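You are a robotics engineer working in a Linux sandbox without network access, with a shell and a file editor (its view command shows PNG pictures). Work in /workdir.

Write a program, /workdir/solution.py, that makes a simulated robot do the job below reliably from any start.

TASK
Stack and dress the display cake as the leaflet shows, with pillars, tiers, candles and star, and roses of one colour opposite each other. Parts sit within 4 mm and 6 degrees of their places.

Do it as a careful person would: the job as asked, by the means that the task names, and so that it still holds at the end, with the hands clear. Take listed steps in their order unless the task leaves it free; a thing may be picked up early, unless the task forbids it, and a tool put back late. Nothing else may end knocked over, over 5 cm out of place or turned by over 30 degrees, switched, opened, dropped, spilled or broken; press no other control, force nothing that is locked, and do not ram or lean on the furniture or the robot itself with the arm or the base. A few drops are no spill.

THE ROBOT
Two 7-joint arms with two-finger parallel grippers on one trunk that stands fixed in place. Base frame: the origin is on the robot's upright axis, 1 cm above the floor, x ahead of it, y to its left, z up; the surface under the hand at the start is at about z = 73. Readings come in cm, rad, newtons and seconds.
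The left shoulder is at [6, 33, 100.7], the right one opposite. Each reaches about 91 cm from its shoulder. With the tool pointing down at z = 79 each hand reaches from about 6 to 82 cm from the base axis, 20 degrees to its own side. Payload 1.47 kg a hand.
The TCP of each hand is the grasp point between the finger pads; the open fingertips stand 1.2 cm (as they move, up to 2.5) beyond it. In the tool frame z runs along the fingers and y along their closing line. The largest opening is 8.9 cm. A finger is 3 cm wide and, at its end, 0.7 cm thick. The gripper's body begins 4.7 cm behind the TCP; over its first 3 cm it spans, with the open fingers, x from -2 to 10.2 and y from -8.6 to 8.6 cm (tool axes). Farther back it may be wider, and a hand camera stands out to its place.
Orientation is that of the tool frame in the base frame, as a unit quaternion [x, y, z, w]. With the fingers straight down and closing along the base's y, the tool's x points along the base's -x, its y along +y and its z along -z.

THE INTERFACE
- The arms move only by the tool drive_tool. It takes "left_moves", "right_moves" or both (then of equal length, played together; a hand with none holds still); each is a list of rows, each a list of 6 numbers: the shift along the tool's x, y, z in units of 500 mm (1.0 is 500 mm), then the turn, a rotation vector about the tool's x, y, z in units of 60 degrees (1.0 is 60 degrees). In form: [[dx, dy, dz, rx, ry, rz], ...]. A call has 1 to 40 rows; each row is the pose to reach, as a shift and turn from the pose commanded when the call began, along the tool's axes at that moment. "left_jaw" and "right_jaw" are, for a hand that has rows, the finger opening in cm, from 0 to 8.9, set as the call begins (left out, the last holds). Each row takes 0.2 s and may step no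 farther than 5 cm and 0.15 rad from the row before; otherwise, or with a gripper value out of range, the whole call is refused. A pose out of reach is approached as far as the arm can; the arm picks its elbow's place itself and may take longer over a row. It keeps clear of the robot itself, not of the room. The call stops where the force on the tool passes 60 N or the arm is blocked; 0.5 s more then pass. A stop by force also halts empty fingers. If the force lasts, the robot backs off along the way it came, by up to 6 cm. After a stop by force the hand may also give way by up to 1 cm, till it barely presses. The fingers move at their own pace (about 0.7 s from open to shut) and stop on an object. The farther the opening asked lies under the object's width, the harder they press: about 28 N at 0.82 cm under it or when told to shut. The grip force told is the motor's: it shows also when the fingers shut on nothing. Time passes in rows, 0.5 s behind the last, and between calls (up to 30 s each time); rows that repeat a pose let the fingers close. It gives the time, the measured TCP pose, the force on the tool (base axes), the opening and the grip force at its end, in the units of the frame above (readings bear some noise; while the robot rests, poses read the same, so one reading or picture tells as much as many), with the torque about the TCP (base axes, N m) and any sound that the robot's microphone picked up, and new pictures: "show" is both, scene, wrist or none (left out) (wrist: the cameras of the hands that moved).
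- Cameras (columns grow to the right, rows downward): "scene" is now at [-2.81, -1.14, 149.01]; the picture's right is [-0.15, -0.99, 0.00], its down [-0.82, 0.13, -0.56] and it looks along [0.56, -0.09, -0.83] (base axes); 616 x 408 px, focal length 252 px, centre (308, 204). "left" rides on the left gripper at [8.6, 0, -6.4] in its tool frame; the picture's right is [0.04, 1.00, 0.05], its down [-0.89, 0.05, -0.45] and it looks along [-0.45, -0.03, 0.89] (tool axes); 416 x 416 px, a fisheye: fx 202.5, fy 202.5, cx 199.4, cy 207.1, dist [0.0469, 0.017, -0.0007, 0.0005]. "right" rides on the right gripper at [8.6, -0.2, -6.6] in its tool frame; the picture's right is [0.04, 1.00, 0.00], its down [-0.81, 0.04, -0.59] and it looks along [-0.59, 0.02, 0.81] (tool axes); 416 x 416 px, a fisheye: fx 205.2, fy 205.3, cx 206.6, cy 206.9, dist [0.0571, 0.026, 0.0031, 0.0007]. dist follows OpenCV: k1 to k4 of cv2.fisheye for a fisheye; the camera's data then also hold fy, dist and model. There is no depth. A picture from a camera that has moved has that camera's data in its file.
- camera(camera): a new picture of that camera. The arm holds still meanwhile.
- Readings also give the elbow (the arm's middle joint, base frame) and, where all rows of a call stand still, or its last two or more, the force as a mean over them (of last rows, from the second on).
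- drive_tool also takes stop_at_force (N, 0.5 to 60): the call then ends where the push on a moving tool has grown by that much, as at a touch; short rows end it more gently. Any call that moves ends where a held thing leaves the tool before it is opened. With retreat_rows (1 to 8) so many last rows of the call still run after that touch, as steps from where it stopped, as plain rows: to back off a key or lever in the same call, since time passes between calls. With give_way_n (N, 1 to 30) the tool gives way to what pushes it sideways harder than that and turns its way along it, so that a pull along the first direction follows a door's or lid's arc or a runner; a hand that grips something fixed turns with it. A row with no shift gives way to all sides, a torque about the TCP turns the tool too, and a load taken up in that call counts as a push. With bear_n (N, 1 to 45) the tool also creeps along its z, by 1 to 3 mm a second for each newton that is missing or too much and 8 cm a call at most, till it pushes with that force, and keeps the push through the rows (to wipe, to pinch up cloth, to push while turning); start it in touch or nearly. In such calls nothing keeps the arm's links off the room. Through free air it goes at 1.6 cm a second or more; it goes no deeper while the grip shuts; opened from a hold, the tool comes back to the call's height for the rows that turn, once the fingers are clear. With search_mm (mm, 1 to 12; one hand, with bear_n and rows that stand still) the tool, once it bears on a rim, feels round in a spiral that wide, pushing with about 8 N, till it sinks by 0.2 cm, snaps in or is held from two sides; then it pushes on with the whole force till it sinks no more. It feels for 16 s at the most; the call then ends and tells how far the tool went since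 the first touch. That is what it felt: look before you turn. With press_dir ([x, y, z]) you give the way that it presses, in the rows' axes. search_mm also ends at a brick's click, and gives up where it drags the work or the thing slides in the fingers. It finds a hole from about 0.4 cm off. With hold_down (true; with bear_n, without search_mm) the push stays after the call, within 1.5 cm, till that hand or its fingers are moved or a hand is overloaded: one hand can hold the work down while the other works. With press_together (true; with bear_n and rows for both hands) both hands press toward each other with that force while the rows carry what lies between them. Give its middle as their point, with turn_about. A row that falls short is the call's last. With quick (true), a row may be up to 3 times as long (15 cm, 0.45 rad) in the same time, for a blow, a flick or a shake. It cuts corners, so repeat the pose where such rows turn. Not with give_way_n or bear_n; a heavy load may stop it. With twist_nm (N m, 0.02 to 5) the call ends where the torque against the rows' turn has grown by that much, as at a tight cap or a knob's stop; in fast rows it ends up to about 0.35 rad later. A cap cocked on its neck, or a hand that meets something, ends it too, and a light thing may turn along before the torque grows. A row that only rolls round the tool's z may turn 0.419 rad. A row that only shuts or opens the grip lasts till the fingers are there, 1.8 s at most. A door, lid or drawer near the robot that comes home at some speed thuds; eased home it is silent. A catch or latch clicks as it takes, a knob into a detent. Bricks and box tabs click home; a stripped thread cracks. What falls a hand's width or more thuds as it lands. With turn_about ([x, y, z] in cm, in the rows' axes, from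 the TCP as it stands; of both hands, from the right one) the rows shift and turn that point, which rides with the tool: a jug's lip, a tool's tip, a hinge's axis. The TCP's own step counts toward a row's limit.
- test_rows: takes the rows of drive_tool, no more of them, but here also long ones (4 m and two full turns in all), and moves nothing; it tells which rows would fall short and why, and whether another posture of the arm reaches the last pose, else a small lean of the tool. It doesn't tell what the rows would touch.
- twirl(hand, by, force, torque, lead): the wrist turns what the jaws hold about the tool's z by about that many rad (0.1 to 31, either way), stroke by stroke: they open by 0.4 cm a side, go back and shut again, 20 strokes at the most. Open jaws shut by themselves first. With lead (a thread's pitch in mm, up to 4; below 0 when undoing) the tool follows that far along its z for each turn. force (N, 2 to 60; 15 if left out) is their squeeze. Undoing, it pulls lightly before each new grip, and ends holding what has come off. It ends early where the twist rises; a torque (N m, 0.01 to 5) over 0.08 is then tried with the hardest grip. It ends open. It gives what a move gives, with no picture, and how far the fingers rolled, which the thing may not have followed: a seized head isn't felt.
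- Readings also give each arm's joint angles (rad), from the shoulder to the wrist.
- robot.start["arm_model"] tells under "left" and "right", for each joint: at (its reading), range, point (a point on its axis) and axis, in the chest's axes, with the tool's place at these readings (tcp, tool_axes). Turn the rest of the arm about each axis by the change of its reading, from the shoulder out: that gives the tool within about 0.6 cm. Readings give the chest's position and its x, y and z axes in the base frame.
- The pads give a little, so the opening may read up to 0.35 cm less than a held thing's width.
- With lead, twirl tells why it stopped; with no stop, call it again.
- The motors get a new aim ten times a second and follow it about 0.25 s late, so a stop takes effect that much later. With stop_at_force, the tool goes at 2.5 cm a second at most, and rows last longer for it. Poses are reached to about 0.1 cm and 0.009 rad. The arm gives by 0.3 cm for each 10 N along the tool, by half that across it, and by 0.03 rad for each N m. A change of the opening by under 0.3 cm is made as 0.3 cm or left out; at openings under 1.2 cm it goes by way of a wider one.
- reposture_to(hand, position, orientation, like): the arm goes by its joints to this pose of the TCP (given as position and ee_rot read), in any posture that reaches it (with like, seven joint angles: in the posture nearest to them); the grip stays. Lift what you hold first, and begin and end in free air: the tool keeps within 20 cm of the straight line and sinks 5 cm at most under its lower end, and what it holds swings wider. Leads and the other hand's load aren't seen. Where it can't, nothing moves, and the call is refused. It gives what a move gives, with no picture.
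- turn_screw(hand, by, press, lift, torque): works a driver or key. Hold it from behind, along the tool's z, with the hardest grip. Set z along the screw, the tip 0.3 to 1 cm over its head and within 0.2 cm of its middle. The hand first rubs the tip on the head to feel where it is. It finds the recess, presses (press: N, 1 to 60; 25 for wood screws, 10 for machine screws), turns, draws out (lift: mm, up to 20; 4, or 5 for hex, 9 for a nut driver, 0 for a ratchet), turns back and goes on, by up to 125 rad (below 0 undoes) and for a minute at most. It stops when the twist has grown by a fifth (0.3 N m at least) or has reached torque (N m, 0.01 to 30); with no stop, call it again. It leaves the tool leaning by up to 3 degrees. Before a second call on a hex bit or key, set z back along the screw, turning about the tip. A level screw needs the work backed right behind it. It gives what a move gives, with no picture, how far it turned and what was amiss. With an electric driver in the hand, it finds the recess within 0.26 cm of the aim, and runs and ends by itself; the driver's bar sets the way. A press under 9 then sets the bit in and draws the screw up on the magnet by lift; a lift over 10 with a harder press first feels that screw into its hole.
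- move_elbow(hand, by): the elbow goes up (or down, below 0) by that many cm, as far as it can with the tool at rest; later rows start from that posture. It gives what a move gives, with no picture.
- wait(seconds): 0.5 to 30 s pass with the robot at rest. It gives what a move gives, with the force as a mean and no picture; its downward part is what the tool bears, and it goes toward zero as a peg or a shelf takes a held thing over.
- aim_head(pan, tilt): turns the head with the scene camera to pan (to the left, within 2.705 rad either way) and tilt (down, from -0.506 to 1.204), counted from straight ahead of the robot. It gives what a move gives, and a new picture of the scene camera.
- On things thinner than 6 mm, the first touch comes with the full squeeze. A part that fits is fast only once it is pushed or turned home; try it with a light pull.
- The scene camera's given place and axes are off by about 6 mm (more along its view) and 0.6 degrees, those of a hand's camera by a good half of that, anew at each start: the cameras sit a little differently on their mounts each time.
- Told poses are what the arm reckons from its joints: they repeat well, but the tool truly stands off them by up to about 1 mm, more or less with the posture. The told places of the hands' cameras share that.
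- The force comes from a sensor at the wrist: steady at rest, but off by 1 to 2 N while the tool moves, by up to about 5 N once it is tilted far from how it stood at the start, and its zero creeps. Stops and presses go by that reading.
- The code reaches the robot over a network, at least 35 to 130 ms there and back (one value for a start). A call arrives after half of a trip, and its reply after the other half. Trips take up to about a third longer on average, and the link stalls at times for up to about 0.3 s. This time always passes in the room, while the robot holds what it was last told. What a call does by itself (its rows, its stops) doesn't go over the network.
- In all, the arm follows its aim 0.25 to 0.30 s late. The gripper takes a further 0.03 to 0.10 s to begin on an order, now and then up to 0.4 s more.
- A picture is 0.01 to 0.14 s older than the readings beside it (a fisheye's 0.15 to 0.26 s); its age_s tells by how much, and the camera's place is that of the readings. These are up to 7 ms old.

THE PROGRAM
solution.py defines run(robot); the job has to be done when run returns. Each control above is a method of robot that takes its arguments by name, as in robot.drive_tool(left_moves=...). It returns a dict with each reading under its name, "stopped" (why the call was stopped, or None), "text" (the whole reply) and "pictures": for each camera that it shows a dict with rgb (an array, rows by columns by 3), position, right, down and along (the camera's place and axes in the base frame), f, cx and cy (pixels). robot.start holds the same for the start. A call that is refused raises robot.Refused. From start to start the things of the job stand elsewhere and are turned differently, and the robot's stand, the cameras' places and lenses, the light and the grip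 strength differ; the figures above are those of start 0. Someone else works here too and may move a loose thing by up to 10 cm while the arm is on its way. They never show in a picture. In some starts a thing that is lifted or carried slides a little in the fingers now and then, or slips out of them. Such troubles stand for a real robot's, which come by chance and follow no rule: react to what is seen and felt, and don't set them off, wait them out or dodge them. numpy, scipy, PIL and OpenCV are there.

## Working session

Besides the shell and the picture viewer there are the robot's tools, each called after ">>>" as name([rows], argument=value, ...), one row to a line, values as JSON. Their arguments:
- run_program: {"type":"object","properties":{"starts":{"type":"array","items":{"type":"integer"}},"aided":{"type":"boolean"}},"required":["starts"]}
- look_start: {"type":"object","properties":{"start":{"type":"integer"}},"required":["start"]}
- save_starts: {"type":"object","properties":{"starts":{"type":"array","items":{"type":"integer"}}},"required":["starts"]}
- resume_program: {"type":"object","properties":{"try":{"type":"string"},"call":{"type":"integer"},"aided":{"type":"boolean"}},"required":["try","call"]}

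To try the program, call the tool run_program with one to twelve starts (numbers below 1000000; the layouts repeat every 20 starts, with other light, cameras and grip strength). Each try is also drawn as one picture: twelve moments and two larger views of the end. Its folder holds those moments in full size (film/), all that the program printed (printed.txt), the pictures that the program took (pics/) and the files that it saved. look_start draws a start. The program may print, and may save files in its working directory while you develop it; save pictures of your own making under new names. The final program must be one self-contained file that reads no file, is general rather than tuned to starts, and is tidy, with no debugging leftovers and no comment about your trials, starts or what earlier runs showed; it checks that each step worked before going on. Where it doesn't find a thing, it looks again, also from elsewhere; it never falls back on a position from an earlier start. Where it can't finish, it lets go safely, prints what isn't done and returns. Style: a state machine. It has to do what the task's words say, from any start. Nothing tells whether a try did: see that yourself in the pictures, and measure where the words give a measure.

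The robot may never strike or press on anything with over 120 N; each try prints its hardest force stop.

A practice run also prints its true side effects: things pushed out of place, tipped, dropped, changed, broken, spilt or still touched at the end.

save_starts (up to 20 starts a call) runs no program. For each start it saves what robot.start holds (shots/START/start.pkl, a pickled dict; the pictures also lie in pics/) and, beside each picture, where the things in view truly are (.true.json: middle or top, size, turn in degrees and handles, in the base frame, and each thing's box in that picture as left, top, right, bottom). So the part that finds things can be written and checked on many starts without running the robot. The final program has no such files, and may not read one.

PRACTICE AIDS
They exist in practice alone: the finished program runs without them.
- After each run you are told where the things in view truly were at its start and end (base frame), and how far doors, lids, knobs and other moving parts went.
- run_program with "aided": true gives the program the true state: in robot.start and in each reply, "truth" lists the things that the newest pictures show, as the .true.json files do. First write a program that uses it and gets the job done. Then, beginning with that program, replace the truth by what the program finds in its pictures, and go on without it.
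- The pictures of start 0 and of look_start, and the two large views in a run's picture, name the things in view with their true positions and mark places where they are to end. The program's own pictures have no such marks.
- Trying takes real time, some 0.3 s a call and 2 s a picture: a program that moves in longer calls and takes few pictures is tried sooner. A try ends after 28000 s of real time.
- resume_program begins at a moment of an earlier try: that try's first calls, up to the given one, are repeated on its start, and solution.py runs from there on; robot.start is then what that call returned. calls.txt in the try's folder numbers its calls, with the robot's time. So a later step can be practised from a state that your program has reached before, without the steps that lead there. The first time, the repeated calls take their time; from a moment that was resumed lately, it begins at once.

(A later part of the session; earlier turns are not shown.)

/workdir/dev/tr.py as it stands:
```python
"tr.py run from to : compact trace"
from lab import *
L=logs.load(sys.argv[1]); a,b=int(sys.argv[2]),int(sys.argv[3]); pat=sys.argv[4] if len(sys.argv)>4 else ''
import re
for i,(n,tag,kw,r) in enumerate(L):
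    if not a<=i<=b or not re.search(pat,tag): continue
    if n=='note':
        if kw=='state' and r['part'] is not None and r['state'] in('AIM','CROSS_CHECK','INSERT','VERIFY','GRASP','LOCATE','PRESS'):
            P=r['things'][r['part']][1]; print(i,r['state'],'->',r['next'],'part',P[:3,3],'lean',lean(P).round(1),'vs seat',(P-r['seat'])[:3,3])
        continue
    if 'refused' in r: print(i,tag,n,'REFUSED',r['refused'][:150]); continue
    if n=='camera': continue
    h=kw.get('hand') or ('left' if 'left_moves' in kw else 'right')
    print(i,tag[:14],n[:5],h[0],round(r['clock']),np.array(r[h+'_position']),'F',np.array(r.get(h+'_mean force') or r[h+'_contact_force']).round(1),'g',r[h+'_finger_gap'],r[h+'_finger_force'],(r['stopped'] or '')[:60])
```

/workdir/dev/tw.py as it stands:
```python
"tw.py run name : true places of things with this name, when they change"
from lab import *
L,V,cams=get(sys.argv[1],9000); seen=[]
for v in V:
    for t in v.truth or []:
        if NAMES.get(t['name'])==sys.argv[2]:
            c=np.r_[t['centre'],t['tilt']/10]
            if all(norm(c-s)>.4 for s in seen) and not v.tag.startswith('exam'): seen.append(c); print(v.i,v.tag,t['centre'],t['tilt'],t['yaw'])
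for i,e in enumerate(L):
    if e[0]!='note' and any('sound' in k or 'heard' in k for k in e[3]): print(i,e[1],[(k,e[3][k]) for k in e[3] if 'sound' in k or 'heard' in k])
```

>>> run_program(starts=[21,22,23,24,28,29,30,31,32,35,37,38], aided=true)

```text
start 21: the program ran to its end; ended at 1687 s after 1125 calls; force stops 0; side effects: none; picture: runs/023_start21/film.png
truly, at the start (base frame, cm): bottom cake tier middle [58.2, -5.3, 78.5], turned -91.0 degrees; cake pillar middle [41.5, 22.2, 80.0], turned -78.0 degrees; cake pillar middle [47.2, 23.1, 80.0], turned 68.0 degrees; cake pillar middle [42.5, 16.5, 80.0], turned -47.0 degrees; cake pillar middle [48.2, 17.4, 80.0], turned -58.0 degrees; yellow sugar rose middle [76.6, -25.3, 76.7], turned 45.0 degrees; red sugar rose middle [71.7, 0.3, 76.7], turned -132.0 degrees; yellow sugar rose middle [75.0, -5.9, 76.7], turned 33.0 degrees; red sugar rose middle [76.3, -31.4, 76.7], turned 26.0 degrees; middle cake tier middle [59.1, 18.0, 79.1], turned -69.0 degrees; top cake tier middle [39.8, 5.0, 77.2], turned -47.0 degrees; cake candle middle [57.9, -20.5, 79.8], turned 4.0 degrees; cake candle middle [57.8, -25.3, 79.8], turned -32.0 degrees; cake candle middle [63.7, -20.5, 79.8], turned -41.0 degrees; cake candle middle [63.6, -30.2, 79.8], turned 137.0 degrees; star topper middle [63.6, -25.3, 79.8], turned 31.0 degrees
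truly, at the end (base frame, cm): bottom cake tier middle [58.2, -5.3, 78.5], turned -91.0 degrees; cake pillar middle [55.2, -8.1, 82.9], turned 85.0 degrees; cake pillar middle [61.0, -8.2, 82.9], turned -45.0 degrees; cake pillar middle [55.3, -2.4, 82.9], turned -65.0 degrees; red sugar rose middle [58.2, 1.1, 82.1], turned -101.0 degrees; yellow sugar rose middle [51.8, -5.2, 82.1], turned 38.0 degrees; red sugar rose middle [58.0, -11.6, 82.1], turned 122.0 degrees; middle cake tier middle [58.1, -5.3, 90.3], turned -91.0 degrees; top cake tier middle [58.1, -5.3, 94.0], turned -49.0 degrees; cake candle middle [58.0, -9.2, 94.1], turned -57.0 degrees; cake candle middle [58.2, -1.3, 94.1], turned 86.0 degrees; cake candle middle [54.2, -5.2, 94.1], turned -27.0 degrees; cake candle middle [62.0, -5.3, 94.1], turned 168.0 degrees; star topper middle [58.2, -5.3, 98.6], turned 89.0 degrees; candy stick middle [46.4, 42.1, 78.3], turned 10.0 degrees; lollipop middle [53.7, 36.5, 78.9], turned -87.0 degrees
grasp: the red rose is no longer where it was
  @ 144 148; pursue 183 CHOOSE []; set_down: the red rose had to be set down
  @ 280 287; pursue 318 CHOOSE []; set_down: the red rose had to be set down
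  @ 334 340; pursue 376 CHOOSE []; exam 445 [ 0.02 -0.03  0.1 ]; alarm 469 red; exam 537 [-0.01  0.04 -0.04]; alarm 910 can; exam 963 [ 0.01  0.01 -0.07]; alarm 1006 can; exam 1060 [ 0.02  0.02 -0.04]; settle 1094 candle True; alarm 1119 can; exam 1171 [-0.01  0.07 -0.07]; The cake is stacked and dressed.

start 22: the program ran to its end; ended at 2056 s after 1419 calls; force stops 0; side effects: none; picture: runs/023_start22/film.png
truly, at the start (base frame, cm): bottom cake tier middle [57.2, -2.9, 77.9], turned -95.0 degrees; cake pillar middle [38.0, 26.9, 79.3], turned 166.0 degrees; cake pillar middle [43.7, 27.3, 79.3], turned 109.0 degrees; cake pillar middle [38.4, 21.2, 79.3], turned 75.0 degrees; cake pillar middle [44.1, 21.6, 79.3], turned 8.0 degrees; yellow sugar rose middle [37.2, -37.7, 76.1], turned 120.0 degrees; red sugar rose middle [33.4, -8.9, 76.1], turned 123.0 degrees; yellow sugar rose middle [42.5, -9.2, 76.1], turned -159.0 degrees; red sugar rose middle [59.3, -39.8, 76.1], turned -112.0 degrees; middle cake tier middle [63.6, 19.4, 78.4], turned -80.0 degrees; top cake tier middle [42.1, 3.2, 76.5], turned 155.0 degrees; cake candle middle [52.5, -19.2, 79.1], turned -40.0 degrees; cake candle middle [53.0, -23.9, 79.1], turned 136.0 degrees; cake candle middle [58.2, -18.6, 79.1], turned -80.0 degrees; cake candle middle [59.2, -28.2, 79.1], turned -87.0 degrees; star topper middle [58.7, -23.4, 79.2], turned 168.0 degrees
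truly, at the end (base frame, cm): bottom cake tier middle [57.2, -2.9, 77.9], turned -96.0 degrees; cake pillar middle [54.5, 0.2, 82.2], turned 158.0 degrees; cake pillar middle [54.0, -5.5, 82.2], turned 101.0 degrees; cake pillar middle [59.8, -6.0, 82.2], turned 69.0 degrees; yellow sugar rose middle [50.9, -2.3, 81.5], turned -105.0 degrees; red sugar rose middle [57.7, 3.4, 81.5], turned 120.0 degrees; red sugar rose middle [56.6, -9.2, 81.5], turned -8.0 degrees; middle cake tier middle [57.2, -3.0, 89.5], turned -95.0 degrees; top cake tier middle [57.1, -3.0, 93.3], turned 90.0 degrees; cake candle middle [57.5, 0.9, 93.4], turned -18.0 degrees; cake candle middle [53.2, -2.7, 93.4], turned -69.0 degrees; cake candle middle [61.0, -3.3, 93.4], turned -138.0 degrees; cake candle middle [56.8, -6.8, 93.4], turned -68.0 degrees; star topper middle [57.1, -3.0, 97.8], turned -95.0 degrees; candy stick middle [39.1, 41.7, 77.2], turned 112.0 degrees; lollipop middle [45.1, 42.9, 77.8], turned -68.0 degrees
locate: the yellow rose is no longer where it was
  @ 204 212; pursue 229 LOCATE [np.float64(0.08)]; locate: no room to take the yellow rose
  @ 229 241; pursue 299 CHOOSE []; set_down: the yellow rose had to be set down
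  @ 329 344; pursue 393 CHOOSE []; examine: reposture_to was refused: it found no way there; nothing moved
  @ 414 444; set_down: the yellow rose had to be set down
  @ 446 487; pursue 532 CHOOSE []; examine: reposture_to was refused: it found no way there; nothing moved
  @ 565 613; alarm 638 yel; exam 693 [-0.13  0.03 -0.01]; set_down: the yellow rose had to be set down
  @ 694 701; pursue 737 CHOOSE []; examine: reposture_to was refused: it found no way there; nothing moved
  @ 756 788; alarm 814 yel; exam 870 [-0.13  0.01  0.08]; alarm 877 yel; exam 933 [-0.06 -0.21 -0.1 ]; alarm 1214 top; exam 1268 [ 0.52 -0.06  0.28]; settle 1394 candle True; alarm 1458 can; exam 1511 [ 0.1   0.05 -0.09]; miss 1523 can; The cake is stacked and dressed.

start 23: the program ran to its end; ended at 1414 s after 941 calls; force stops 0; side effects: none; picture: runs/023_start23/film.png
truly, at the start (base frame, cm): bottom cake tier middle [52.0, -7.2, 76.6], turned -97.0 degrees; cake pillar middle [60.3, 14.3, 78.1], turned -75.0 degrees; cake pillar middle [66.1, 14.3, 78.1], turned -59.0 degrees; cake pillar middle [60.3, 8.5, 78.1], turned -74.0 degrees; cake pillar middle [66.1, 8.5, 78.1], turned -118.0 degrees; yellow sugar rose middle [65.5, -21.6, 74.9], turned 93.0 degrees; red sugar rose middle [34.9, -31.1, 74.9], turned 33.0 degrees; yellow sugar rose middle [29.6, -6.3, 74.9], turned -26.0 degrees; red sugar rose middle [41.8, -39.0, 74.9], turned 89.0 degrees; middle cake tier middle [45.8, 19.1, 77.2], turned -78.0 degrees; top cake tier middle [35.4, -17.2, 75.3], turned 179.0 degrees; cake candle middle [46.7, -22.7, 77.9], turned -61.0 degrees; cake candle middle [47.4, -27.4, 77.9], turned -19.0 degrees; cake candle middle [52.4, -21.9, 77.9], turned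 -146.0 degrees; cake candle middle [53.8, -31.4, 77.9], turned 163.0 degrees; star topper middle [53.1, -26.6, 77.9], turned -102.0 degrees
truly, at the end (base frame, cm): bottom cake tier middle [52.0, -7.2, 76.6], turned -97.0 degrees; cake pillar middle [48.7, -9.7, 81.0], turned -117.0 degrees; red sugar rose middle [52.7, -1.0, 80.2], turned 37.0 degrees; yellow sugar rose middle [45.7, -6.5, 80.2], turned 130.0 degrees; red sugar rose middle [51.2, -13.6, 80.2], turned 107.0 degrees; middle cake tier middle [51.9, -7.3, 88.3], turned -96.0 degrees; top cake tier middle [51.9, -7.3, 92.1], turned 177.0 degrees; cake candle middle [55.8, -7.7, 92.2], turned -121.0 degrees; cake candle middle [52.3, -3.3, 92.2], turned -93.0 degrees; cake candle middle [51.5, -11.2, 92.2], turned -175.0 degrees; cake candle middle [47.9, -6.8, 92.2], turned -138.0 degrees; star topper middle [51.8, -7.2, 96.6], turned -96.0 degrees; lollipop middle [44.1, 35.1, 77.1], turned -130.0 degrees; lollipop middle [47.1, 38.7, 77.1], turned -130.0 degrees; candy stick middle [42.5, 44.1, 76.5], turned 130.0 degrees; short tree half middle [50.1, 32.3, 77.1], turned -130.0 degrees
grasp: the yellow rose is no longer where it was
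  @ 226 230; pursue 264 CHOOSE []; set_down: the yellow rose had to be set down
  @ 284 289; pursue 326 CHOOSE []; exam 397 [-0.05  0.13  0.07]; alarm 403 yel; exam 456 [-0.01 -0.02 -0.01]; alarm 791 can; exam 843 [-0.04 -0.01 -0.13]; alarm 885 can; exam 938 [ 0.02  0.05 -0.11]; The cake is stacked and dressed.

start 24: the program ran to its end; ended at 1062 s after 668 calls; force stops 0; side effects: none; picture: runs/023_start24/film.png
truly, at the start (base frame, cm): bottom cake tier middle [53.3, -3.4, 76.6], turned 93.0 degrees; cake pillar middle [60.5, 22.1, 78.1], turned -78.0 degrees; cake pillar middle [66.3, 22.7, 78.1], turned 68.0 degrees; cake pillar middle [61.2, 16.4, 78.1], turned 145.0 degrees; cake pillar middle [66.9, 17.0, 78.1], turned -92.0 degrees; yellow sugar rose middle [36.2, -1.2, 74.9], turned -133.0 degrees; red sugar rose middle [62.1, -14.8, 74.9], turned 9.0 degrees; yellow sugar rose middle [42.9, -21.3, 74.9], turned 130.0 degrees; red sugar rose middle [60.0, -41.0, 74.9], turned 134.0 degrees; middle cake tier middle [46.7, 16.4, 77.2], turned -94.0 degrees; top cake tier middle [40.8, -29.9, 75.3], turned 97.0 degrees; cake candle middle [60.4, -21.4, 77.9], turned 64.0 degrees; cake candle middle [60.1, -26.2, 77.9], turned 135.0 degrees; cake candle middle [66.2, -21.9, 77.9], turned -37.0 degrees; cake candle middle [65.4, -31.4, 77.9], turned 123.0 degrees; star topper middle [65.8, -26.6, 77.9], turned -102.0 degrees
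truly, at the end (base frame, cm): bottom cake tier middle [53.3, -3.4, 76.6], turned 93.0 degrees; cake pillar middle [50.5, -6.4, 81.0], turned -93.0 degrees; cake pillar middle [50.3, -0.8, 81.0], turned 66.0 degrees; yellow sugar rose middle [47.0, -3.8, 80.2], turned -136.0 degrees; red sugar rose middle [53.6, -9.8, 80.2], turned 19.0 degrees; red sugar rose middle [53.0, 2.9, 80.2], turned 138.0 degrees; middle cake tier middle [53.3, -3.4, 88.3], turned -87.0 degrees; top cake tier middle [53.2, -3.4, 92.0], turned 100.0 degrees; cake candle middle [53.1, 0.4, 92.1], turned -5.0 degrees; cake candle middle [57.2, -3.2, 92.1], turned 172.0 degrees; cake candle middle [49.4, -3.6, 92.1], turned 14.0 degrees; cake candle middle [53.4, -7.4, 92.1], turned 85.0 degrees; star topper middle [53.2, -3.4, 96.6], turned -88.0 degrees; candy stick middle [38.9, 41.5, 76.3], turned 38.0 degrees; lollipop middle [45.5, 42.3, 76.8], turned -73.0 degrees; lollipop middle [46.8, 38.1, 76.8], turned -73.0 degrees
alarm 626 can; exam 678 [ 0.03 -0.02  0.01]; The cake is stacked and dressed.

start 28: the program ran to its end; ended at 1205 s after 758 calls; force stops 0; side effects: none; picture: runs/023_start28/film.png
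truly, at the start (base frame, cm): bottom cake tier middle [57.2, -8.9, 78.0], turned -100.0 degrees; cake pillar middle [59.5, 17.9, 79.7], turned 5.0 degrees; cake pillar middle [65.2, 20.8, 79.7], turned 179.0 degrees; cake pillar middle [62.4, 12.2, 79.7], turned 22.0 degrees; cake pillar middle [68.1, 15.1, 79.7], turned 126.0 degrees; red sugar rose middle [67.9, -24.1, 76.0], turned -52.0 degrees; yellow sugar rose middle [42.9, 5.5, 76.0], turned -9.0 degrees; red sugar rose middle [47.5, -41.6, 76.0], turned -113.0 degrees; yellow sugar rose middle [43.1, -13.0, 76.0], turned -20.0 degrees; middle cake tier middle [45.5, 19.7, 78.6], turned -73.0 degrees; top cake tier middle [38.4, -23.3, 76.5], turned -162.0 degrees; cake candle middle [53.0, -24.4, 79.4], turned 20.0 degrees; cake candle middle [53.0, -29.7, 79.4], turned 133.0 degrees; cake candle middle [59.3, -24.3, 79.4], turned 91.0 degrees; cake candle middle [59.5, -35.0, 79.4], turned -79.0 degrees; star topper middle [59.4, -29.6, 79.4], turned -14.0 degrees
truly, at the end (base frame, cm): bottom cake tier middle [57.2, -8.9, 78.0], turned -100.0 degrees; cake pillar middle [59.8, -12.6, 82.9], turned 3.0 degrees; cake pillar middle [53.5, -11.5, 82.9], turned 19.0 degrees; cake pillar middle [54.5, -5.3, 82.9], turned 125.0 degrees; yellow sugar rose middle [58.4, -2.1, 82.0], turned -10.0 degrees; red sugar rose middle [50.2, -7.7, 82.0], turned -94.0 degrees; yellow sugar rose middle [55.9, -15.8, 82.0], turned 90.0 degrees; middle cake tier middle [57.1, -8.9, 91.0], turned -100.0 degrees; top cake tier middle [57.1, -8.8, 95.2], turned -161.0 degrees; cake candle middle [57.9, -4.6, 95.3], turned 160.0 degrees; cake candle middle [56.4, -13.2, 95.3], turned -117.0 degrees; cake candle middle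 [52.8, -8.2, 95.3], turned 35.0 degrees; cake candle middle [61.4, -9.6, 95.3], turned -134.0 degrees; star topper middle [57.0, -8.8, 100.2], turned -100.0 degrees; pick holder middle [52.9, -29.8, 75.5], turned -89.0 degrees; candy stick middle [55.4, 39.8, 77.0], turned 101.0 degrees
settle 682 candle True; alarm 803 sta; exam 857 [ 0.02  0.01 -0.01]; The cake is stacked and dressed.

start 29: the program ran to its end; ended at 1264 s after 795 calls; force stops 0; side effects: none; picture: runs/023_start29/film.png
truly, at the start (base frame, cm): bottom cake tier middle [53.0, -2.7, 77.8], turned -75.0 degrees; cake pillar middle [56.7, 25.0, 79.3], turned -74.0 degrees; cake pillar middle [62.5, 25.7, 79.3], turned 123.0 degrees; cake pillar middle [57.4, 19.2, 79.3], turned -134.0 degrees; cake pillar middle [63.2, 19.9, 79.3], turned 92.0 degrees; red sugar rose middle [70.0, 12.8, 76.0], turned -10.0 degrees; yellow sugar rose middle [39.6, -34.9, 76.0], turned -45.0 degrees; red sugar rose middle [44.9, -29.1, 76.0], turned 173.0 degrees; yellow sugar rose middle [39.0, -8.0, 76.0], turned -131.0 degrees; middle cake tier middle [46.4, 19.0, 78.3], turned 107.0 degrees; top cake tier middle [44.1, -17.1, 76.4], turned 12.0 degrees; cake candle middle [59.6, -21.1, 79.0], turned -138.0 degrees; cake candle middle [61.9, -25.4, 79.0], turned 142.0 degrees; cake candle middle [64.8, -18.4, 79.0], turned -28.0 degrees; cake candle middle [69.3, -27.0, 79.0], turned -72.0 degrees; star topper middle [67.1, -22.7, 79.1], turned 16.0 degrees
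truly, at the end (base frame, cm): bottom cake tier middle [53.0, -2.7, 77.8], turned -75.0 degrees; cake pillar middle [49.3, -0.7, 82.2], turned 120.0 degrees; cake pillar middle [50.9, -6.2, 82.2], turned 90.0 degrees; yellow sugar rose middle [51.3, 3.5, 81.4], turned -65.0 degrees; red sugar rose middle [46.8, -4.3, 81.4], turned 172.0 degrees; yellow sugar rose middle [54.6, -8.8, 81.4], turned -132.0 degrees; middle cake tier middle [52.9, -2.7, 89.6], turned 106.0 degrees; top cake tier middle [53.0, -2.7, 93.4], turned 12.0 degrees; cake candle middle [54.0, -6.6, 93.5], turned -174.0 degrees; cake candle middle [49.0, -3.8, 93.5], turned 169.0 degrees; cake candle middle [51.9, 1.2, 93.5], turned -85.0 degrees; cake candle middle [56.8, -1.6, 93.5], turned 171.0 degrees; star topper middle [53.0, -2.6, 98.0], turned 106.0 degrees; candy stick middle [43.3, 46.2, 77.1], turned 169.0 degrees; lollipop middle [50.7, 42.8, 77.6], turned -74.0 degrees; lollipop middle [49.5, 46.8, 77.6], turned -74.0 degrees
locate: the top tier is no longer where it was
  @ 484 490; alarm 634 can; exam 687 [0.15 0.01 0.01]; alarm 727 can; exam 779 [ 0.1   0.05 -0.02]; The cake is stacked and dressed.

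start 30: the program ran to its end; ended at 1897 s after 1361 calls; force stops 0; side effects: none; picture: runs/023_start30/film.png
truly, at the start (base frame, cm): bottom cake tier middle [65.3, -3.4, 78.0], turned -73.0 degrees; cake pillar middle [59.6, -22.9, 79.5], turned -86.0 degrees; cake pillar middle [65.0, -25.2, 79.5], turned 142.0 degrees; cake pillar middle [57.3, -28.2, 79.5], turned -116.0 degrees; cake pillar middle [62.6, -30.5, 79.5], turned -96.0 degrees; yellow sugar rose middle [50.4, -7.4, 76.2], turned -153.0 degrees; red sugar rose middle [50.5, -16.9, 76.2], turned 16.0 degrees; yellow sugar rose middle [54.8, -36.3, 76.2], turned 150.0 degrees; middle cake tier middle [52.0, 19.4, 78.5], turned -91.0 degrees; top cake tier middle [50.6, 5.8, 76.6], turned -79.0 degrees; cake candle middle [77.1, 19.7, 79.2], turned 102.0 degrees; cake candle middle [72.6, 21.5, 79.2], turned 149.0 degrees; cake candle middle [74.9, 14.3, 79.2], turned -24.0 degrees; cake candle middle [65.9, 17.9, 79.2], turned -45.0 degrees; star topper middle [70.4, 16.1, 79.3], turned -22.0 degrees; roof panel middle [48.5, 64.6, 75.6], turned -71.0 degrees
truly, at the end (base frame, cm): bottom cake tier middle [65.3, -3.4, 78.0], turned -73.0 degrees; cake pillar middle [61.7, -1.5, 82.4], turned 84.0 degrees; cake pillar middle [63.4, -7.1, 82.4], turned -27.0 degrees; red sugar rose middle [67.2, -9.6, 81.6], turned 47.0 degrees; yellow sugar rose middle [59.2, -5.3, 81.6], turned 26.0 degrees; red sugar rose middle [63.4, 2.6, 81.6], turned -99.0 degrees; middle cake tier middle [65.3, -3.5, 89.8], turned -73.0 degrees; top cake tier middle [65.3, -3.5, 93.6], turned -78.0 degrees; cake candle middle [64.1, 0.3, 93.7], turned -10.0 degrees; cake candle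 middle [69.0, -2.2, 93.7], turned 115.0 degrees; cake candle middle [61.5, -4.6, 93.7], turned 11.0 degrees; cake candle middle [66.5, -7.2, 93.7], turned 46.0 degrees; star topper middle [65.2, -3.5, 98.2], turned -72.0 degrees; candy stick middle [52.2, 42.3, 77.7], turned 111.0 degrees; lollipop middle [59.5, 37.1, 78.3], turned -84.0 degrees; lollipop middle [59.1, 41.7, 78.3], turned -84.0 degrees
alarm 227 yel; exam 280 [ 0.05 -0.02 -0.01]; alarm 449 pil; exam 502 [-0.06  0.07 -0.01]; alarm 508 pil; examine: the pillar is not to be seen in the fingers
  @ 508 559; alarm 567 pil; examine: the pillar is not to be seen in the fingers
  @ 567 618; alarm 626 pil; exam 679 [-0.83 -0.06 -0.61]; alarm 743 mid; exam 798 [-1.5  -0.01  0.38]; set_down: the middle tier had to be set down
  @ 799 804; grasp: the left hand was stopped on its way out
  @ 872 881; alarm 1189 can; exam 1244 [ 0.16 -0.03 -0.17]; alarm 1286 can; exam 1340 [ 0.02 -0.03 -0.08]; alarm 1430 sta; exam 1484 [-0.02  0.02 -0.09]; The cake is stacked and dressed.

start 31: the program ran to its end; ended at 1864 s after 930 calls; force stops 0; side effects: none; picture: runs/023_start31/film.png
truly, at the start (base frame, cm): bottom cake tier middle [49.8, -4.0, 77.6], turned -91.0 degrees; cake pillar middle [41.8, -27.4, 79.3], turned -157.0 degrees; cake pillar middle [48.0, -25.6, 79.3], turned 82.0 degrees; cake pillar middle [43.6, -33.6, 79.3], turned 27.0 degrees; cake pillar middle [49.8, -31.8, 79.3], turned 43.0 degrees; red sugar rose middle [62.5, -19.0, 75.6], turned -118.0 degrees; yellow sugar rose middle [27.2, -5.5, 75.6], turned 174.0 degrees; red sugar rose middle [30.5, -14.8, 75.6], turned 80.0 degrees; yellow sugar rose middle [62.3, -25.1, 75.6], turned -137.0 degrees; middle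 cake tier middle [35.4, 22.3, 78.3], turned -71.0 degrees; top cake tier middle [31.1, -24.4, 76.1], turned 167.0 degrees; cake candle middle [52.7, 23.9, 79.0], turned -22.0 degrees; cake candle middle [53.1, 18.5, 79.0], turned 104.0 degrees; cake candle middle [59.2, 24.3, 79.0], turned 83.0 degrees; cake candle middle [60.0, 13.5, 79.0], turned 119.0 degrees; star topper middle [59.6, 18.9, 79.1], turned 93.0 degrees
truly, at the end (base frame, cm): bottom cake tier middle [50.1, -4.1, 77.6], turned -91.0 degrees; cake pillar middle [46.9, -0.8, 82.5], turned -136.0 degrees; cake pillar middle [46.8, -7.3, 82.5], turned 85.0 degrees; cake pillar middle [53.3, -7.4, 82.5], turned 30.0 degrees; cake pillar middle [53.4, -0.9, 82.5], turned 44.0 degrees; red sugar rose middle [57.2, -4.2, 81.7], turned -165.0 degrees; yellow sugar rose middle [50.0, -11.2, 81.7], turned 175.0 degrees; red sugar rose middle [43.0, -4.0, 81.7], turned 78.0 degrees; yellow sugar rose middle [50.2, 3.1, 81.7], turned -137.0 degrees; middle cake tier middle [31.6, 13.1, 78.3], turned 119.0 degrees; top cake tier middle [31.1, -24.4, 76.1], turned 167.0 degrees; cake candle middle [52.7, 23.9, 79.0], turned -22.0 degrees; cake candle middle [53.1, 18.5, 79.0], turned 104.0 degrees; cake candle middle [59.2, 24.3, 79.0], turned 83.0 degrees; cake candle middle [60.0, 13.5, 79.0], turned 119.0 degrees; star topper middle [59.6, 18.9, 79.1], turned 93.0 degrees
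alarm 462 mid; exam 516 [-0.01  0.04  1.67]; carry: the left arm was stopped (left hand): the held thing left the tool; the commanded pose is now the measured one
  @ 516 518; search: not found: middle tier
  @ 521 644; locate: the middle tier is no longer where it was
  @ 739 748; search: not found: middle tier
  @ 751 888; search: not found: middle tier
Not done: middle tier, top tier, candle, candle, candle, candle, star

start 32: the program ran to its end; ended at 1268 s after 805 calls; force stops 0; side effects: none; picture: runs/023_start32/film.png
truly, at the start (base frame, cm): bottom cake tier middle [64.2, 1.7, 78.8], turned -83.0 degrees; cake pillar middle [69.3, 28.2, 80.5], turned -14.0 degrees; cake pillar middle [75.5, 26.4, 80.5], turned 133.0 degrees; cake pillar middle [67.5, 22.0, 80.5], turned 87.0 degrees; cake pillar middle [73.7, 20.2, 80.5], turned -179.0 degrees; red sugar rose middle [68.1, -36.7, 76.8], turned 26.0 degrees; yellow sugar rose middle [55.1, -40.8, 76.8], turned 28.0 degrees; red sugar rose middle [62.7, -38.9, 76.8], turned 105.0 degrees; yellow sugar rose middle [54.4, -31.9, 76.8], turned -21.0 degrees; middle cake tier middle [52.9, 25.2, 79.4], turned -62.0 degrees; top cake tier middle [45.9, -13.6, 77.3], turned 72.0 degrees; cake candle middle [63.3, -17.3, 80.2], turned 97.0 degrees; cake candle middle [64.4, -22.6, 80.2], turned -10.0 degrees; cake candle middle [69.6, -16.0, 80.2], turned 56.0 degrees; cake candle middle [71.8, -26.6, 80.2], turned 175.0 degrees; star topper middle [70.7, -21.3, 80.3], turned -91.0 degrees
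truly, at the end (base frame, cm): bottom cake tier middle [64.2, 1.7, 78.8], turned -83.0 degrees; cake pillar middle [67.9, -1.1, 83.7], turned 144.0 degrees; cake pillar middle [61.4, -1.9, 83.7], turned 85.0 degrees; cake pillar middle [60.6, 4.4, 83.7], turned 175.0 degrees; red sugar rose middle [57.1, 0.8, 82.9], turned -2.0 degrees; yellow sugar rose middle [63.4, 8.8, 82.9], turned 111.0 degrees; yellow sugar rose middle [65.1, -5.4, 82.9], turned -51.0 degrees; middle cake tier middle [64.2, 1.7, 92.0], turned -82.0 degrees; top cake tier middle [64.2, 1.6, 96.2], turned 74.0 degrees; cake candle middle [64.9, -2.7, 96.3], turned -161.0 degrees; cake candle middle [68.6, 2.3, 96.3], turned -43.0 degrees; cake candle middle [59.8, 1.1, 96.3], turned 96.0 degrees; cake candle middle [63.6, 6.1, 96.3], turned -158.0 degrees; star topper middle [64.2, 1.6, 101.3], turned -82.0 degrees; candy stick middle [47.6, 46.9, 78.1], turned 17.0 degrees; lollipop middle [53.9, 40.3, 78.7], turned -96.0 degrees
alarm 140 red; exam 193 [-0.08  0.02  0.03]; alarm 747 can; exam 800 [-0.02  0.15 -0.  ]; settle 922 star True; The cake is stacked and dressed.

start 35: the program ran to its end; ended at 1354 s after 910 calls; force stops 0; side effects: none; picture: runs/023_start35/film.png
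truly, at the start (base frame, cm): bottom cake tier middle [41.4, -11.7, 78.4], turned -83.0 degrees; cake pillar middle [47.9, 12.7, 79.8], turned 74.0 degrees; cake pillar middle [52.6, 9.4, 79.8], turned 129.0 degrees; cake pillar middle [44.6, 7.9, 79.8], turned 113.0 degrees; cake pillar middle [49.4, 4.6, 79.8], turned 179.0 degrees; red sugar rose middle [23.9, -26.2, 76.6], turned -123.0 degrees; yellow sugar rose middle [57.4, -30.4, 76.6], turned 120.0 degrees; red sugar rose middle [62.7, -29.8, 76.6], turned -14.0 degrees; yellow sugar rose middle [43.0, -45.9, 76.6], turned 92.0 degrees; middle cake tier middle [32.2, 12.3, 78.9], turned -89.0 degrees; top cake tier middle [25.8, -15.1, 77.0], turned 76.0 degrees; cake candle middle [44.5, -28.7, 79.6], turned -60.0 degrees; cake candle middle [44.3, -33.5, 79.6], turned 169.0 degrees; cake candle middle [50.3, -28.9, 79.6], turned 16.0 degrees; cake candle middle [49.9, -38.5, 79.6], turned -7.0 degrees; star topper middle [50.1, -33.7, 79.7], turned -20.0 degrees
truly, at the end (base frame, cm): bottom cake tier middle [41.4, -11.7, 78.4], turned -83.0 degrees; cake pillar middle [38.9, -14.8, 82.7], turned 83.0 degrees; red sugar rose middle [35.1, -12.5, 82.0], turned -122.0 degrees; yellow sugar rose middle [42.2, -18.0, 82.0], turned 122.0 degrees; yellow sugar rose middle [40.6, -5.3, 82.0], turned 95.0 degrees; middle cake tier middle [41.3, -11.6, 90.1], turned -83.0 degrees; top cake tier middle [41.3, -11.6, 93.9], turned 78.0 degrees; cake candle middle [41.8, -15.6, 94.0], turned -111.0 degrees; cake candle middle [45.2, -11.1, 94.0], turned -33.0 degrees; cake candle middle [37.5, -12.2, 94.0], turned 160.0 degrees; cake candle middle [40.9, -7.7, 94.0], turned -108.0 degrees; star topper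 middle [41.3, -11.6, 98.4], turned -83.0 degrees; lollipop middle [42.8, 34.1, 78.3], turned -125.0 degrees; lollipop middle [45.2, 37.5, 78.3], turned -125.0 degrees; candy stick middle [40.9, 42.0, 77.8], turned 34.0 degrees; gingerbread man middle [48.1, 41.5, 78.7], turned -125.0 degrees
alarm 122 red; exam 175 [-0.01  0.27 -0.08]; alarm 416 pil; exam 473 [ 0.13  0.02 -0.22]; alarm 714 can; exam 766 [-0.06 -0.01  0.01]; alarm 809 can; exam 861 [-0.01 -0.09  0.01]; alarm 904 can; exam 956 [-0.01 -0.1   0.44]; settle 989 candle True; The cake is stacked and dressed.

start 37: the program ran to its end; ended at 1099 s after 702 calls; force stops 0; side effects: none; picture: runs/023_start37/film.png
truly, at the start (base frame, cm): bottom cake tier middle [66.2, -12.6, 77.1], turned 72.0 degrees; cake pillar middle [72.6, 14.0, 78.7], turned -103.0 degrees; cake pillar middle [78.4, 11.2, 78.7], turned 27.0 degrees; cake pillar middle [69.9, 8.1, 78.7], turned 19.0 degrees; cake pillar middle [75.7, 5.4, 78.7], turned -175.0 degrees; red sugar rose middle [74.3, -38.8, 75.1], turned 107.0 degrees; yellow sugar rose middle [60.8, -43.4, 75.1], turned -159.0 degrees; red sugar rose middle [50.8, -15.7, 75.1], turned -69.0 degrees; yellow sugar rose middle [46.1, -41.9, 75.1], turned 92.0 degrees; middle cake tier middle [54.0, 10.1, 77.7], turned -122.0 degrees; top cake tier middle [47.8, -3.0, 75.6], turned -101.0 degrees; cake candle middle [62.8, -27.3, 78.5], turned -101.0 degrees; cake candle middle [61.5, -32.5, 78.5], turned 71.0 degrees; cake candle middle [69.0, -28.9, 78.5], turned 62.0 degrees; cake candle middle [66.4, -39.3, 78.5], turned -29.0 degrees; star topper middle [67.7, -34.1, 78.5], turned 173.0 degrees
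truly, at the end (base frame, cm): bottom cake tier middle [66.2, -12.6, 77.1], turned 72.0 degrees; cake pillar middle [64.1, -8.5, 81.9], turned -78.0 degrees; cake pillar middle [62.1, -14.6, 81.9], turned 56.0 degrees; cake pillar middle [68.3, -16.6, 81.9], turned 146.0 degrees; red sugar rose middle [59.5, -10.4, 81.1], turned 13.0 degrees; yellow sugar rose middle [64.0, -19.3, 81.1], turned -168.0 degrees; yellow sugar rose middle [68.5, -5.9, 81.1], turned 54.0 degrees; middle cake tier middle [66.1, -12.6, 90.1], turned -108.0 degrees; top cake tier middle [66.1, -12.5, 94.3], turned -114.0 degrees; cake candle middle [62.0, -11.2, 94.4], turned -167.0 degrees; cake candle middle [64.8, -16.8, 94.4], turned 114.0 degrees; cake candle middle [70.4, -13.9, 94.4], turned 12.0 degrees; cake candle middle [67.5, -8.5, 94.4], turned 27.0 degrees; star topper middle [66.1, -12.5, 99.4], turned -108.0 degrees; candy stick middle [58.4, 33.4, 76.4], turned -96.0 degrees
alarm 750 sta; exam 802 [-0.05 -0.03 -0.09]; The cake is stacked and dressed.

start 38: the program ran to its end; ended at 1621 s after 1028 calls; force stops 0; side effects: none; picture: runs/023_start38/film.png
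truly, at the start (base frame, cm): bottom cake tier middle [67.9, -6.7, 76.9], turned 7.0 degrees; cake pillar middle [69.0, 16.7, 78.3], turned -103.0 degrees; cake pillar middle [74.2, 18.9, 78.3], turned -96.0 degrees; cake pillar middle [71.2, 11.5, 78.3], turned -123.0 degrees; cake pillar middle [76.3, 13.7, 78.3], turned -36.0 degrees; red sugar rose middle [50.4, -37.5, 75.2], turned 166.0 degrees; yellow sugar rose middle [69.2, -44.2, 75.2], turned 122.0 degrees; red sugar rose middle [41.2, -37.9, 75.2], turned -45.0 degrees; yellow sugar rose middle [62.6, -48.2, 75.2], turned 74.0 degrees; middle cake tier middle [49.4, -22.6, 77.5], turned 88.0 degrees; top cake tier middle [47.9, -2.4, 75.6], turned -44.0 degrees; cake candle middle [68.0, -21.7, 78.1], turned 41.0 degrees; cake candle middle [66.9, -26.3, 78.1], turned 174.0 degrees; cake candle middle [73.5, -23.1, 78.1], turned 61.0 degrees; cake candle middle [71.2, -32.1, 78.1], turned 80.0 degrees; star topper middle [72.3, -27.6, 78.2], turned -141.0 degrees
truly, at the end (base frame, cm): bottom cake tier middle [67.9, -6.7, 76.9], turned 7.0 degrees; cake pillar middle [64.8, -4.2, 81.1], turned -126.0 degrees; cake pillar middle [65.4, -9.8, 81.1], turned 22.0 degrees; yellow sugar rose middle [68.7, -12.8, 80.4], turned 93.0 degrees; red sugar rose middle [61.9, -7.5, 80.4], turned -78.0 degrees; yellow sugar rose middle [67.2, -0.6, 80.4], turned 100.0 degrees; middle cake tier middle [67.9, -6.7, 88.3], turned 98.0 degrees; top cake tier middle [67.9, -6.6, 91.9], turned -46.0 degrees; cake candle middle [67.3, -2.9, 92.0], turned 87.0 degrees; cake candle middle [68.4, -10.5, 92.0], turned -139.0 degrees; cake candle middle [64.1, -7.2, 92.0], turned 144.0 degrees; cake candle middle [71.6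, -6.1, 92.0], turned 141.0 degrees; star topper middle [46.5, -36.0, 74.8], turned -60.0 degrees; candy stick middle [58.9, 35.0, 76.7], turned 8.0 degrees
miss 287 pil; miss 295 pil; alarm 567 can; exam 621 [ 0.02  0.06 -0.07]; miss 635 can; alarm 675 can; exam 728 [-0.07  0.02 -0.03]; alarm 860 sta; exam 913 [ 0.24 -0.11  0.47]; set_down: the star had to be set down
  @ 914 920; search: reposture_to was refused: it found no way there; nothing moved
  @ 923 949; search: reposture_to was refused: it found no way there; nothing moved
  @ 952 977; search: reposture_to was refused: it found no way there; nothing moved
  @ 980 1005; search: reposture_to was refused: it found no way there; nothing moved
  @ 1008 1034; search: reposture_to was refused: it found no way there; nothing moved
  @ 1037 1062; search: reposture_to was refused: it found no way there; nothing moved
  @ 1065 1091; search: reposture_to was refused: it found no way there; nothing moved
  @ 1094 1119; search: reposture_to was refused: it found no way there; nothing moved
  @ 1122 1147; search: reposture_to was refused: it found no way there; nothing moved
  @ 1150 1175; search: reposture_to was refused: it found no way there; nothing moved
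Not done: star
```

View /workdir/runs/023_start31/film.png

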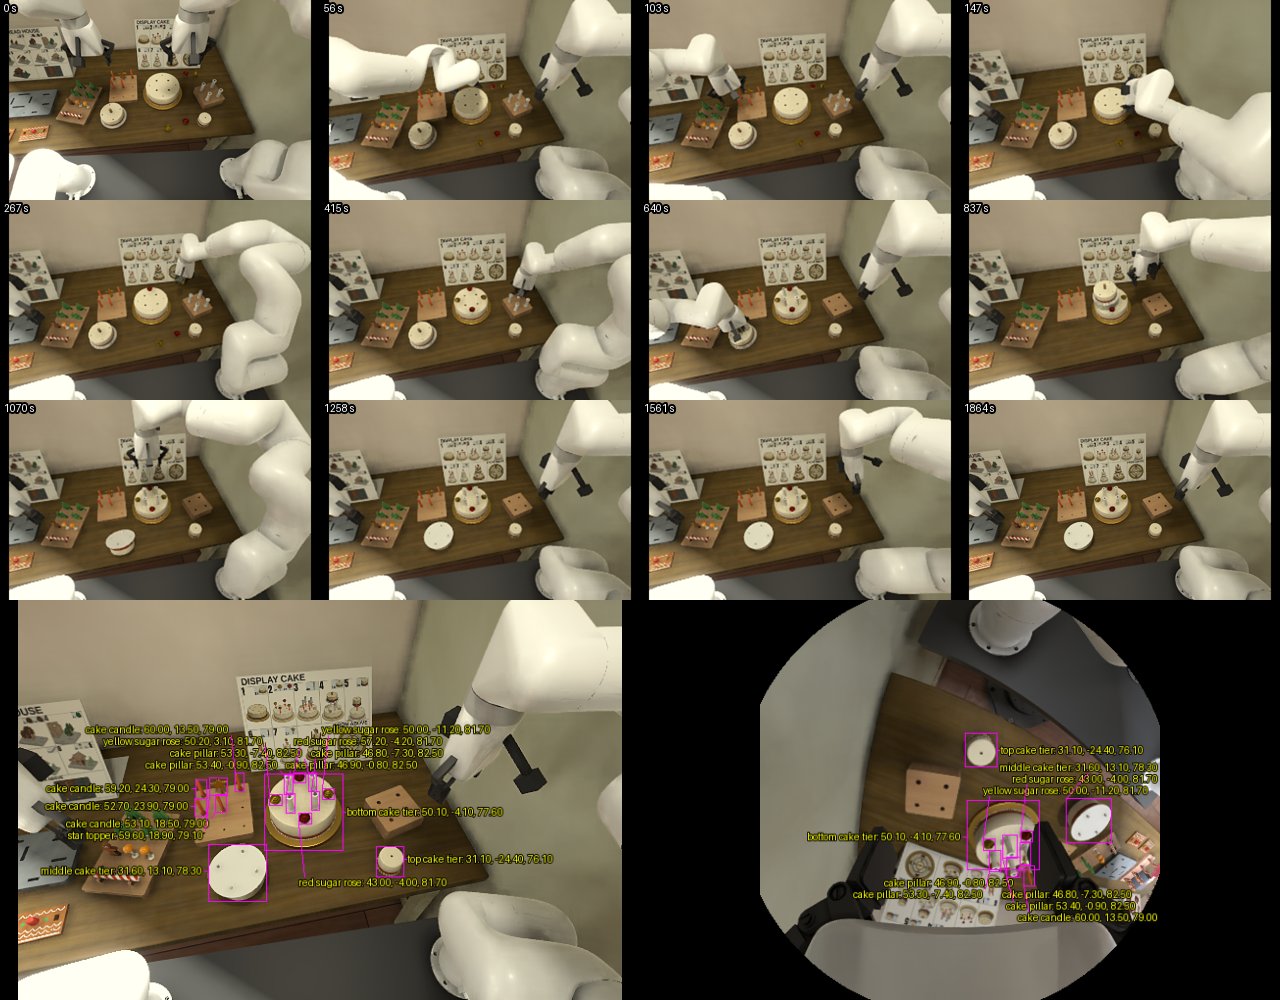

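```bash
cd /workdir/dev && python tw.py 023_start31 'middle cake tier' | cut -c1-200; python tr.py 023_start31 440 520 | cut -c1-170 | awk 'NR<26 || NR>50'
```

```text
440 locate middle  repos l 631 [38.61 12.87 91.08] F [ 0.8 -0.2  0.3] g 2.88 0.1 
441 locate middle  repos l 634 [35.4  22.21 90.12] F [ 1.2 -0.4  0.3] g 2.88 0.1 
442 locate middle  drive l 635 [35.4  22.23 90.11] F [ 1.2 -0.4  0.3] g 2.88 0.0 
444 LOCATE -> GRASP part [35.39 22.29 73.69] lean 0.0 vs seat [-14.34  26.25 -12.52]
445 grasp middle t drive l 636 [35.4  22.23 90.11] F [ 1.2 -0.6  0.3] g 2.88 0.2 
446 grasp middle t drive l 640 [35.4  22.27 83.08] F [ 1.  -0.5  0.3] g 2.88 0.1 
447 grasp middle t drive l 641 [35.41 22.27 83.1 ] F [ 1.  -0.4  0.4] g 2.88 0.1 
449 grasp middle t drive l 642 [35.4  22.27 83.09] F [ 1.  -0.4  0.4] g 2.88 0.1 
450 grasp middle t drive l 644 [35.4  22.27 83.09] F [ 1.  -0.4  0.4] g 1.12 11.8 
451 grasp middle t drive l 645 [35.4  22.27 83.09] F [ 1.  -0.3  0.4] g 1.08 10.7 
453 grasp middle t drive l 648 [35.39 22.24 85.64] F [ 1.1 -0.4 -4.1] g 1.08 9.8 
454 GRASP -> CARRY part [35.38 22.28 76.24] lean 0.2 vs seat [-14.35  26.24  -9.97]
455 carry middle t repos l 649 [35.39 22.29 93.63] F [ 1.1 -0.3 -4. ] g 1.08 9.8 
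456 carry middle t repos l 650 [44.72 10.57 98.53] F [ 0.8 -0.5 -4. ] g 1.08 9.1 
457 carry middle t repos l 653 [49.74 -3.89 98.31] F [ 0.8 -0.3 -4.4] g 1.08 9.3 
459 aim middle tie drive l 655 [49.72 -4.03 98.29] F [ 0.9 -0.5 -4.3] g 1.08 8.9 
461 AIM -> EXAMINE part [49.71 -4.03 88.89] lean 0.2 vs seat [-0.02 -0.07  2.68]
462 examine middle repos l 657 [ 44.03  13.03 115.67] F [ 1.2 -0.6 -4.2] g 1.08 9.4 
463 examine middle repos r 658 [ 34.42 -30.28 106.13] F [-0.4 -0.1 -0.3] g 2.88 0.2 
464 examine middle repos r 659 [ 38.49 -29.94 104.53] F [-0.5  0.  -0.2] g 2.88 0.1 
465 examine middle repos r 660 [ 42.25 -29.1  103.  ] F [-0.8  0.  -0.2] g 2.88 0.0 
466 examine middle repos r 662 [ 45.55 -27.68 101.38] F [-0.5  0.  -0.3] g 2.88 0.1 
467 examine middle repos r 663 [ 48.49 -25.55  99.8 ] F [-0.9  0.4 -0.2] g 2.88 0.0 
468 examine middle repos r 664 [ 50.9  -22.89  98.38] F [-0.5 -0.2 -0.4] g 2.88 0.0 
469 examine middle repos r 665 [ 52.53 -19.61  97.  ] F [-0.6 -0.1 -0.3] g 2.88 0.1 
501 examine middle repos r 699 [50.35 -0.27 96.  ] F [-0.6 -0.2 -0.4] g 2.88 0.0 
502 examine middle repos r 700 [52.11 -3.8  95.37] F [-0.3  0.4 -0.5] g 2.88 0.1 
503 examine middle repos r 701 [53.28 -7.62 95.19] F [-0.4 -0.4 -0.1] g 2.88 0.1 
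504 examine middle repos r 702 [ 53.81 -11.69  95.5 ] F [-0.4 -0.1 -0.3] g 2.88 0.1 
505 examine middle repos r 703 [ 53.62 -15.63  96.42] F [-0.6  0.3  0.2] g 2.88 0.1 
506 examine middle repos r 704 [ 52.55 -19.29  97.44] F [-0.4  0.5  0.1] g 2.88 0.0 
507 examine middle repos r 705 [ 50.9  -22.54  98.77] F [-0.4  0.1 -0.3] g 2.88 0.1 
508 examine middle repos r 706 [ 48.58 -25.29 100.2 ] F [-0.5  0.   0.2] g 2.88 0.0 
509 examine middle repos r 708 [ 45.58 -27.46 101.75] F [-0.6 -0.1 -0.5] g 2.88 0.1 
510 examine middle repos r 709 [ 42.26 -28.97 103.18] F [-0.4  0.2 -0.2] g 2.88 0.0 
511 examine middle repos r 710 [ 38.42 -29.83 104.73] F [-0.5  0.2 -0.1] g 2.88 0.1 
512 examine middle repos r 711 [ 34.35 -30.17 106.2 ] F [-0.2  0.4 -0.2] g 2.88 0.1 
513 examine middle repos r 712 [ 30.   -30.01 107.72] F [-0.4  0.1  0.1] g 2.88 0.1 
516 carry middle t repos l 719 [ 48.32   4.75 108.61] F [ 1.  -0.5 -4. ] g 1.08 9.6 
517 carry middle t repos l 721 [ 49.69  -1.29 103.14] F [ 1.3 -0.6 -0.8] g 0.72 0.1 stopped (left hand): the held thing left the tool; the comma
```

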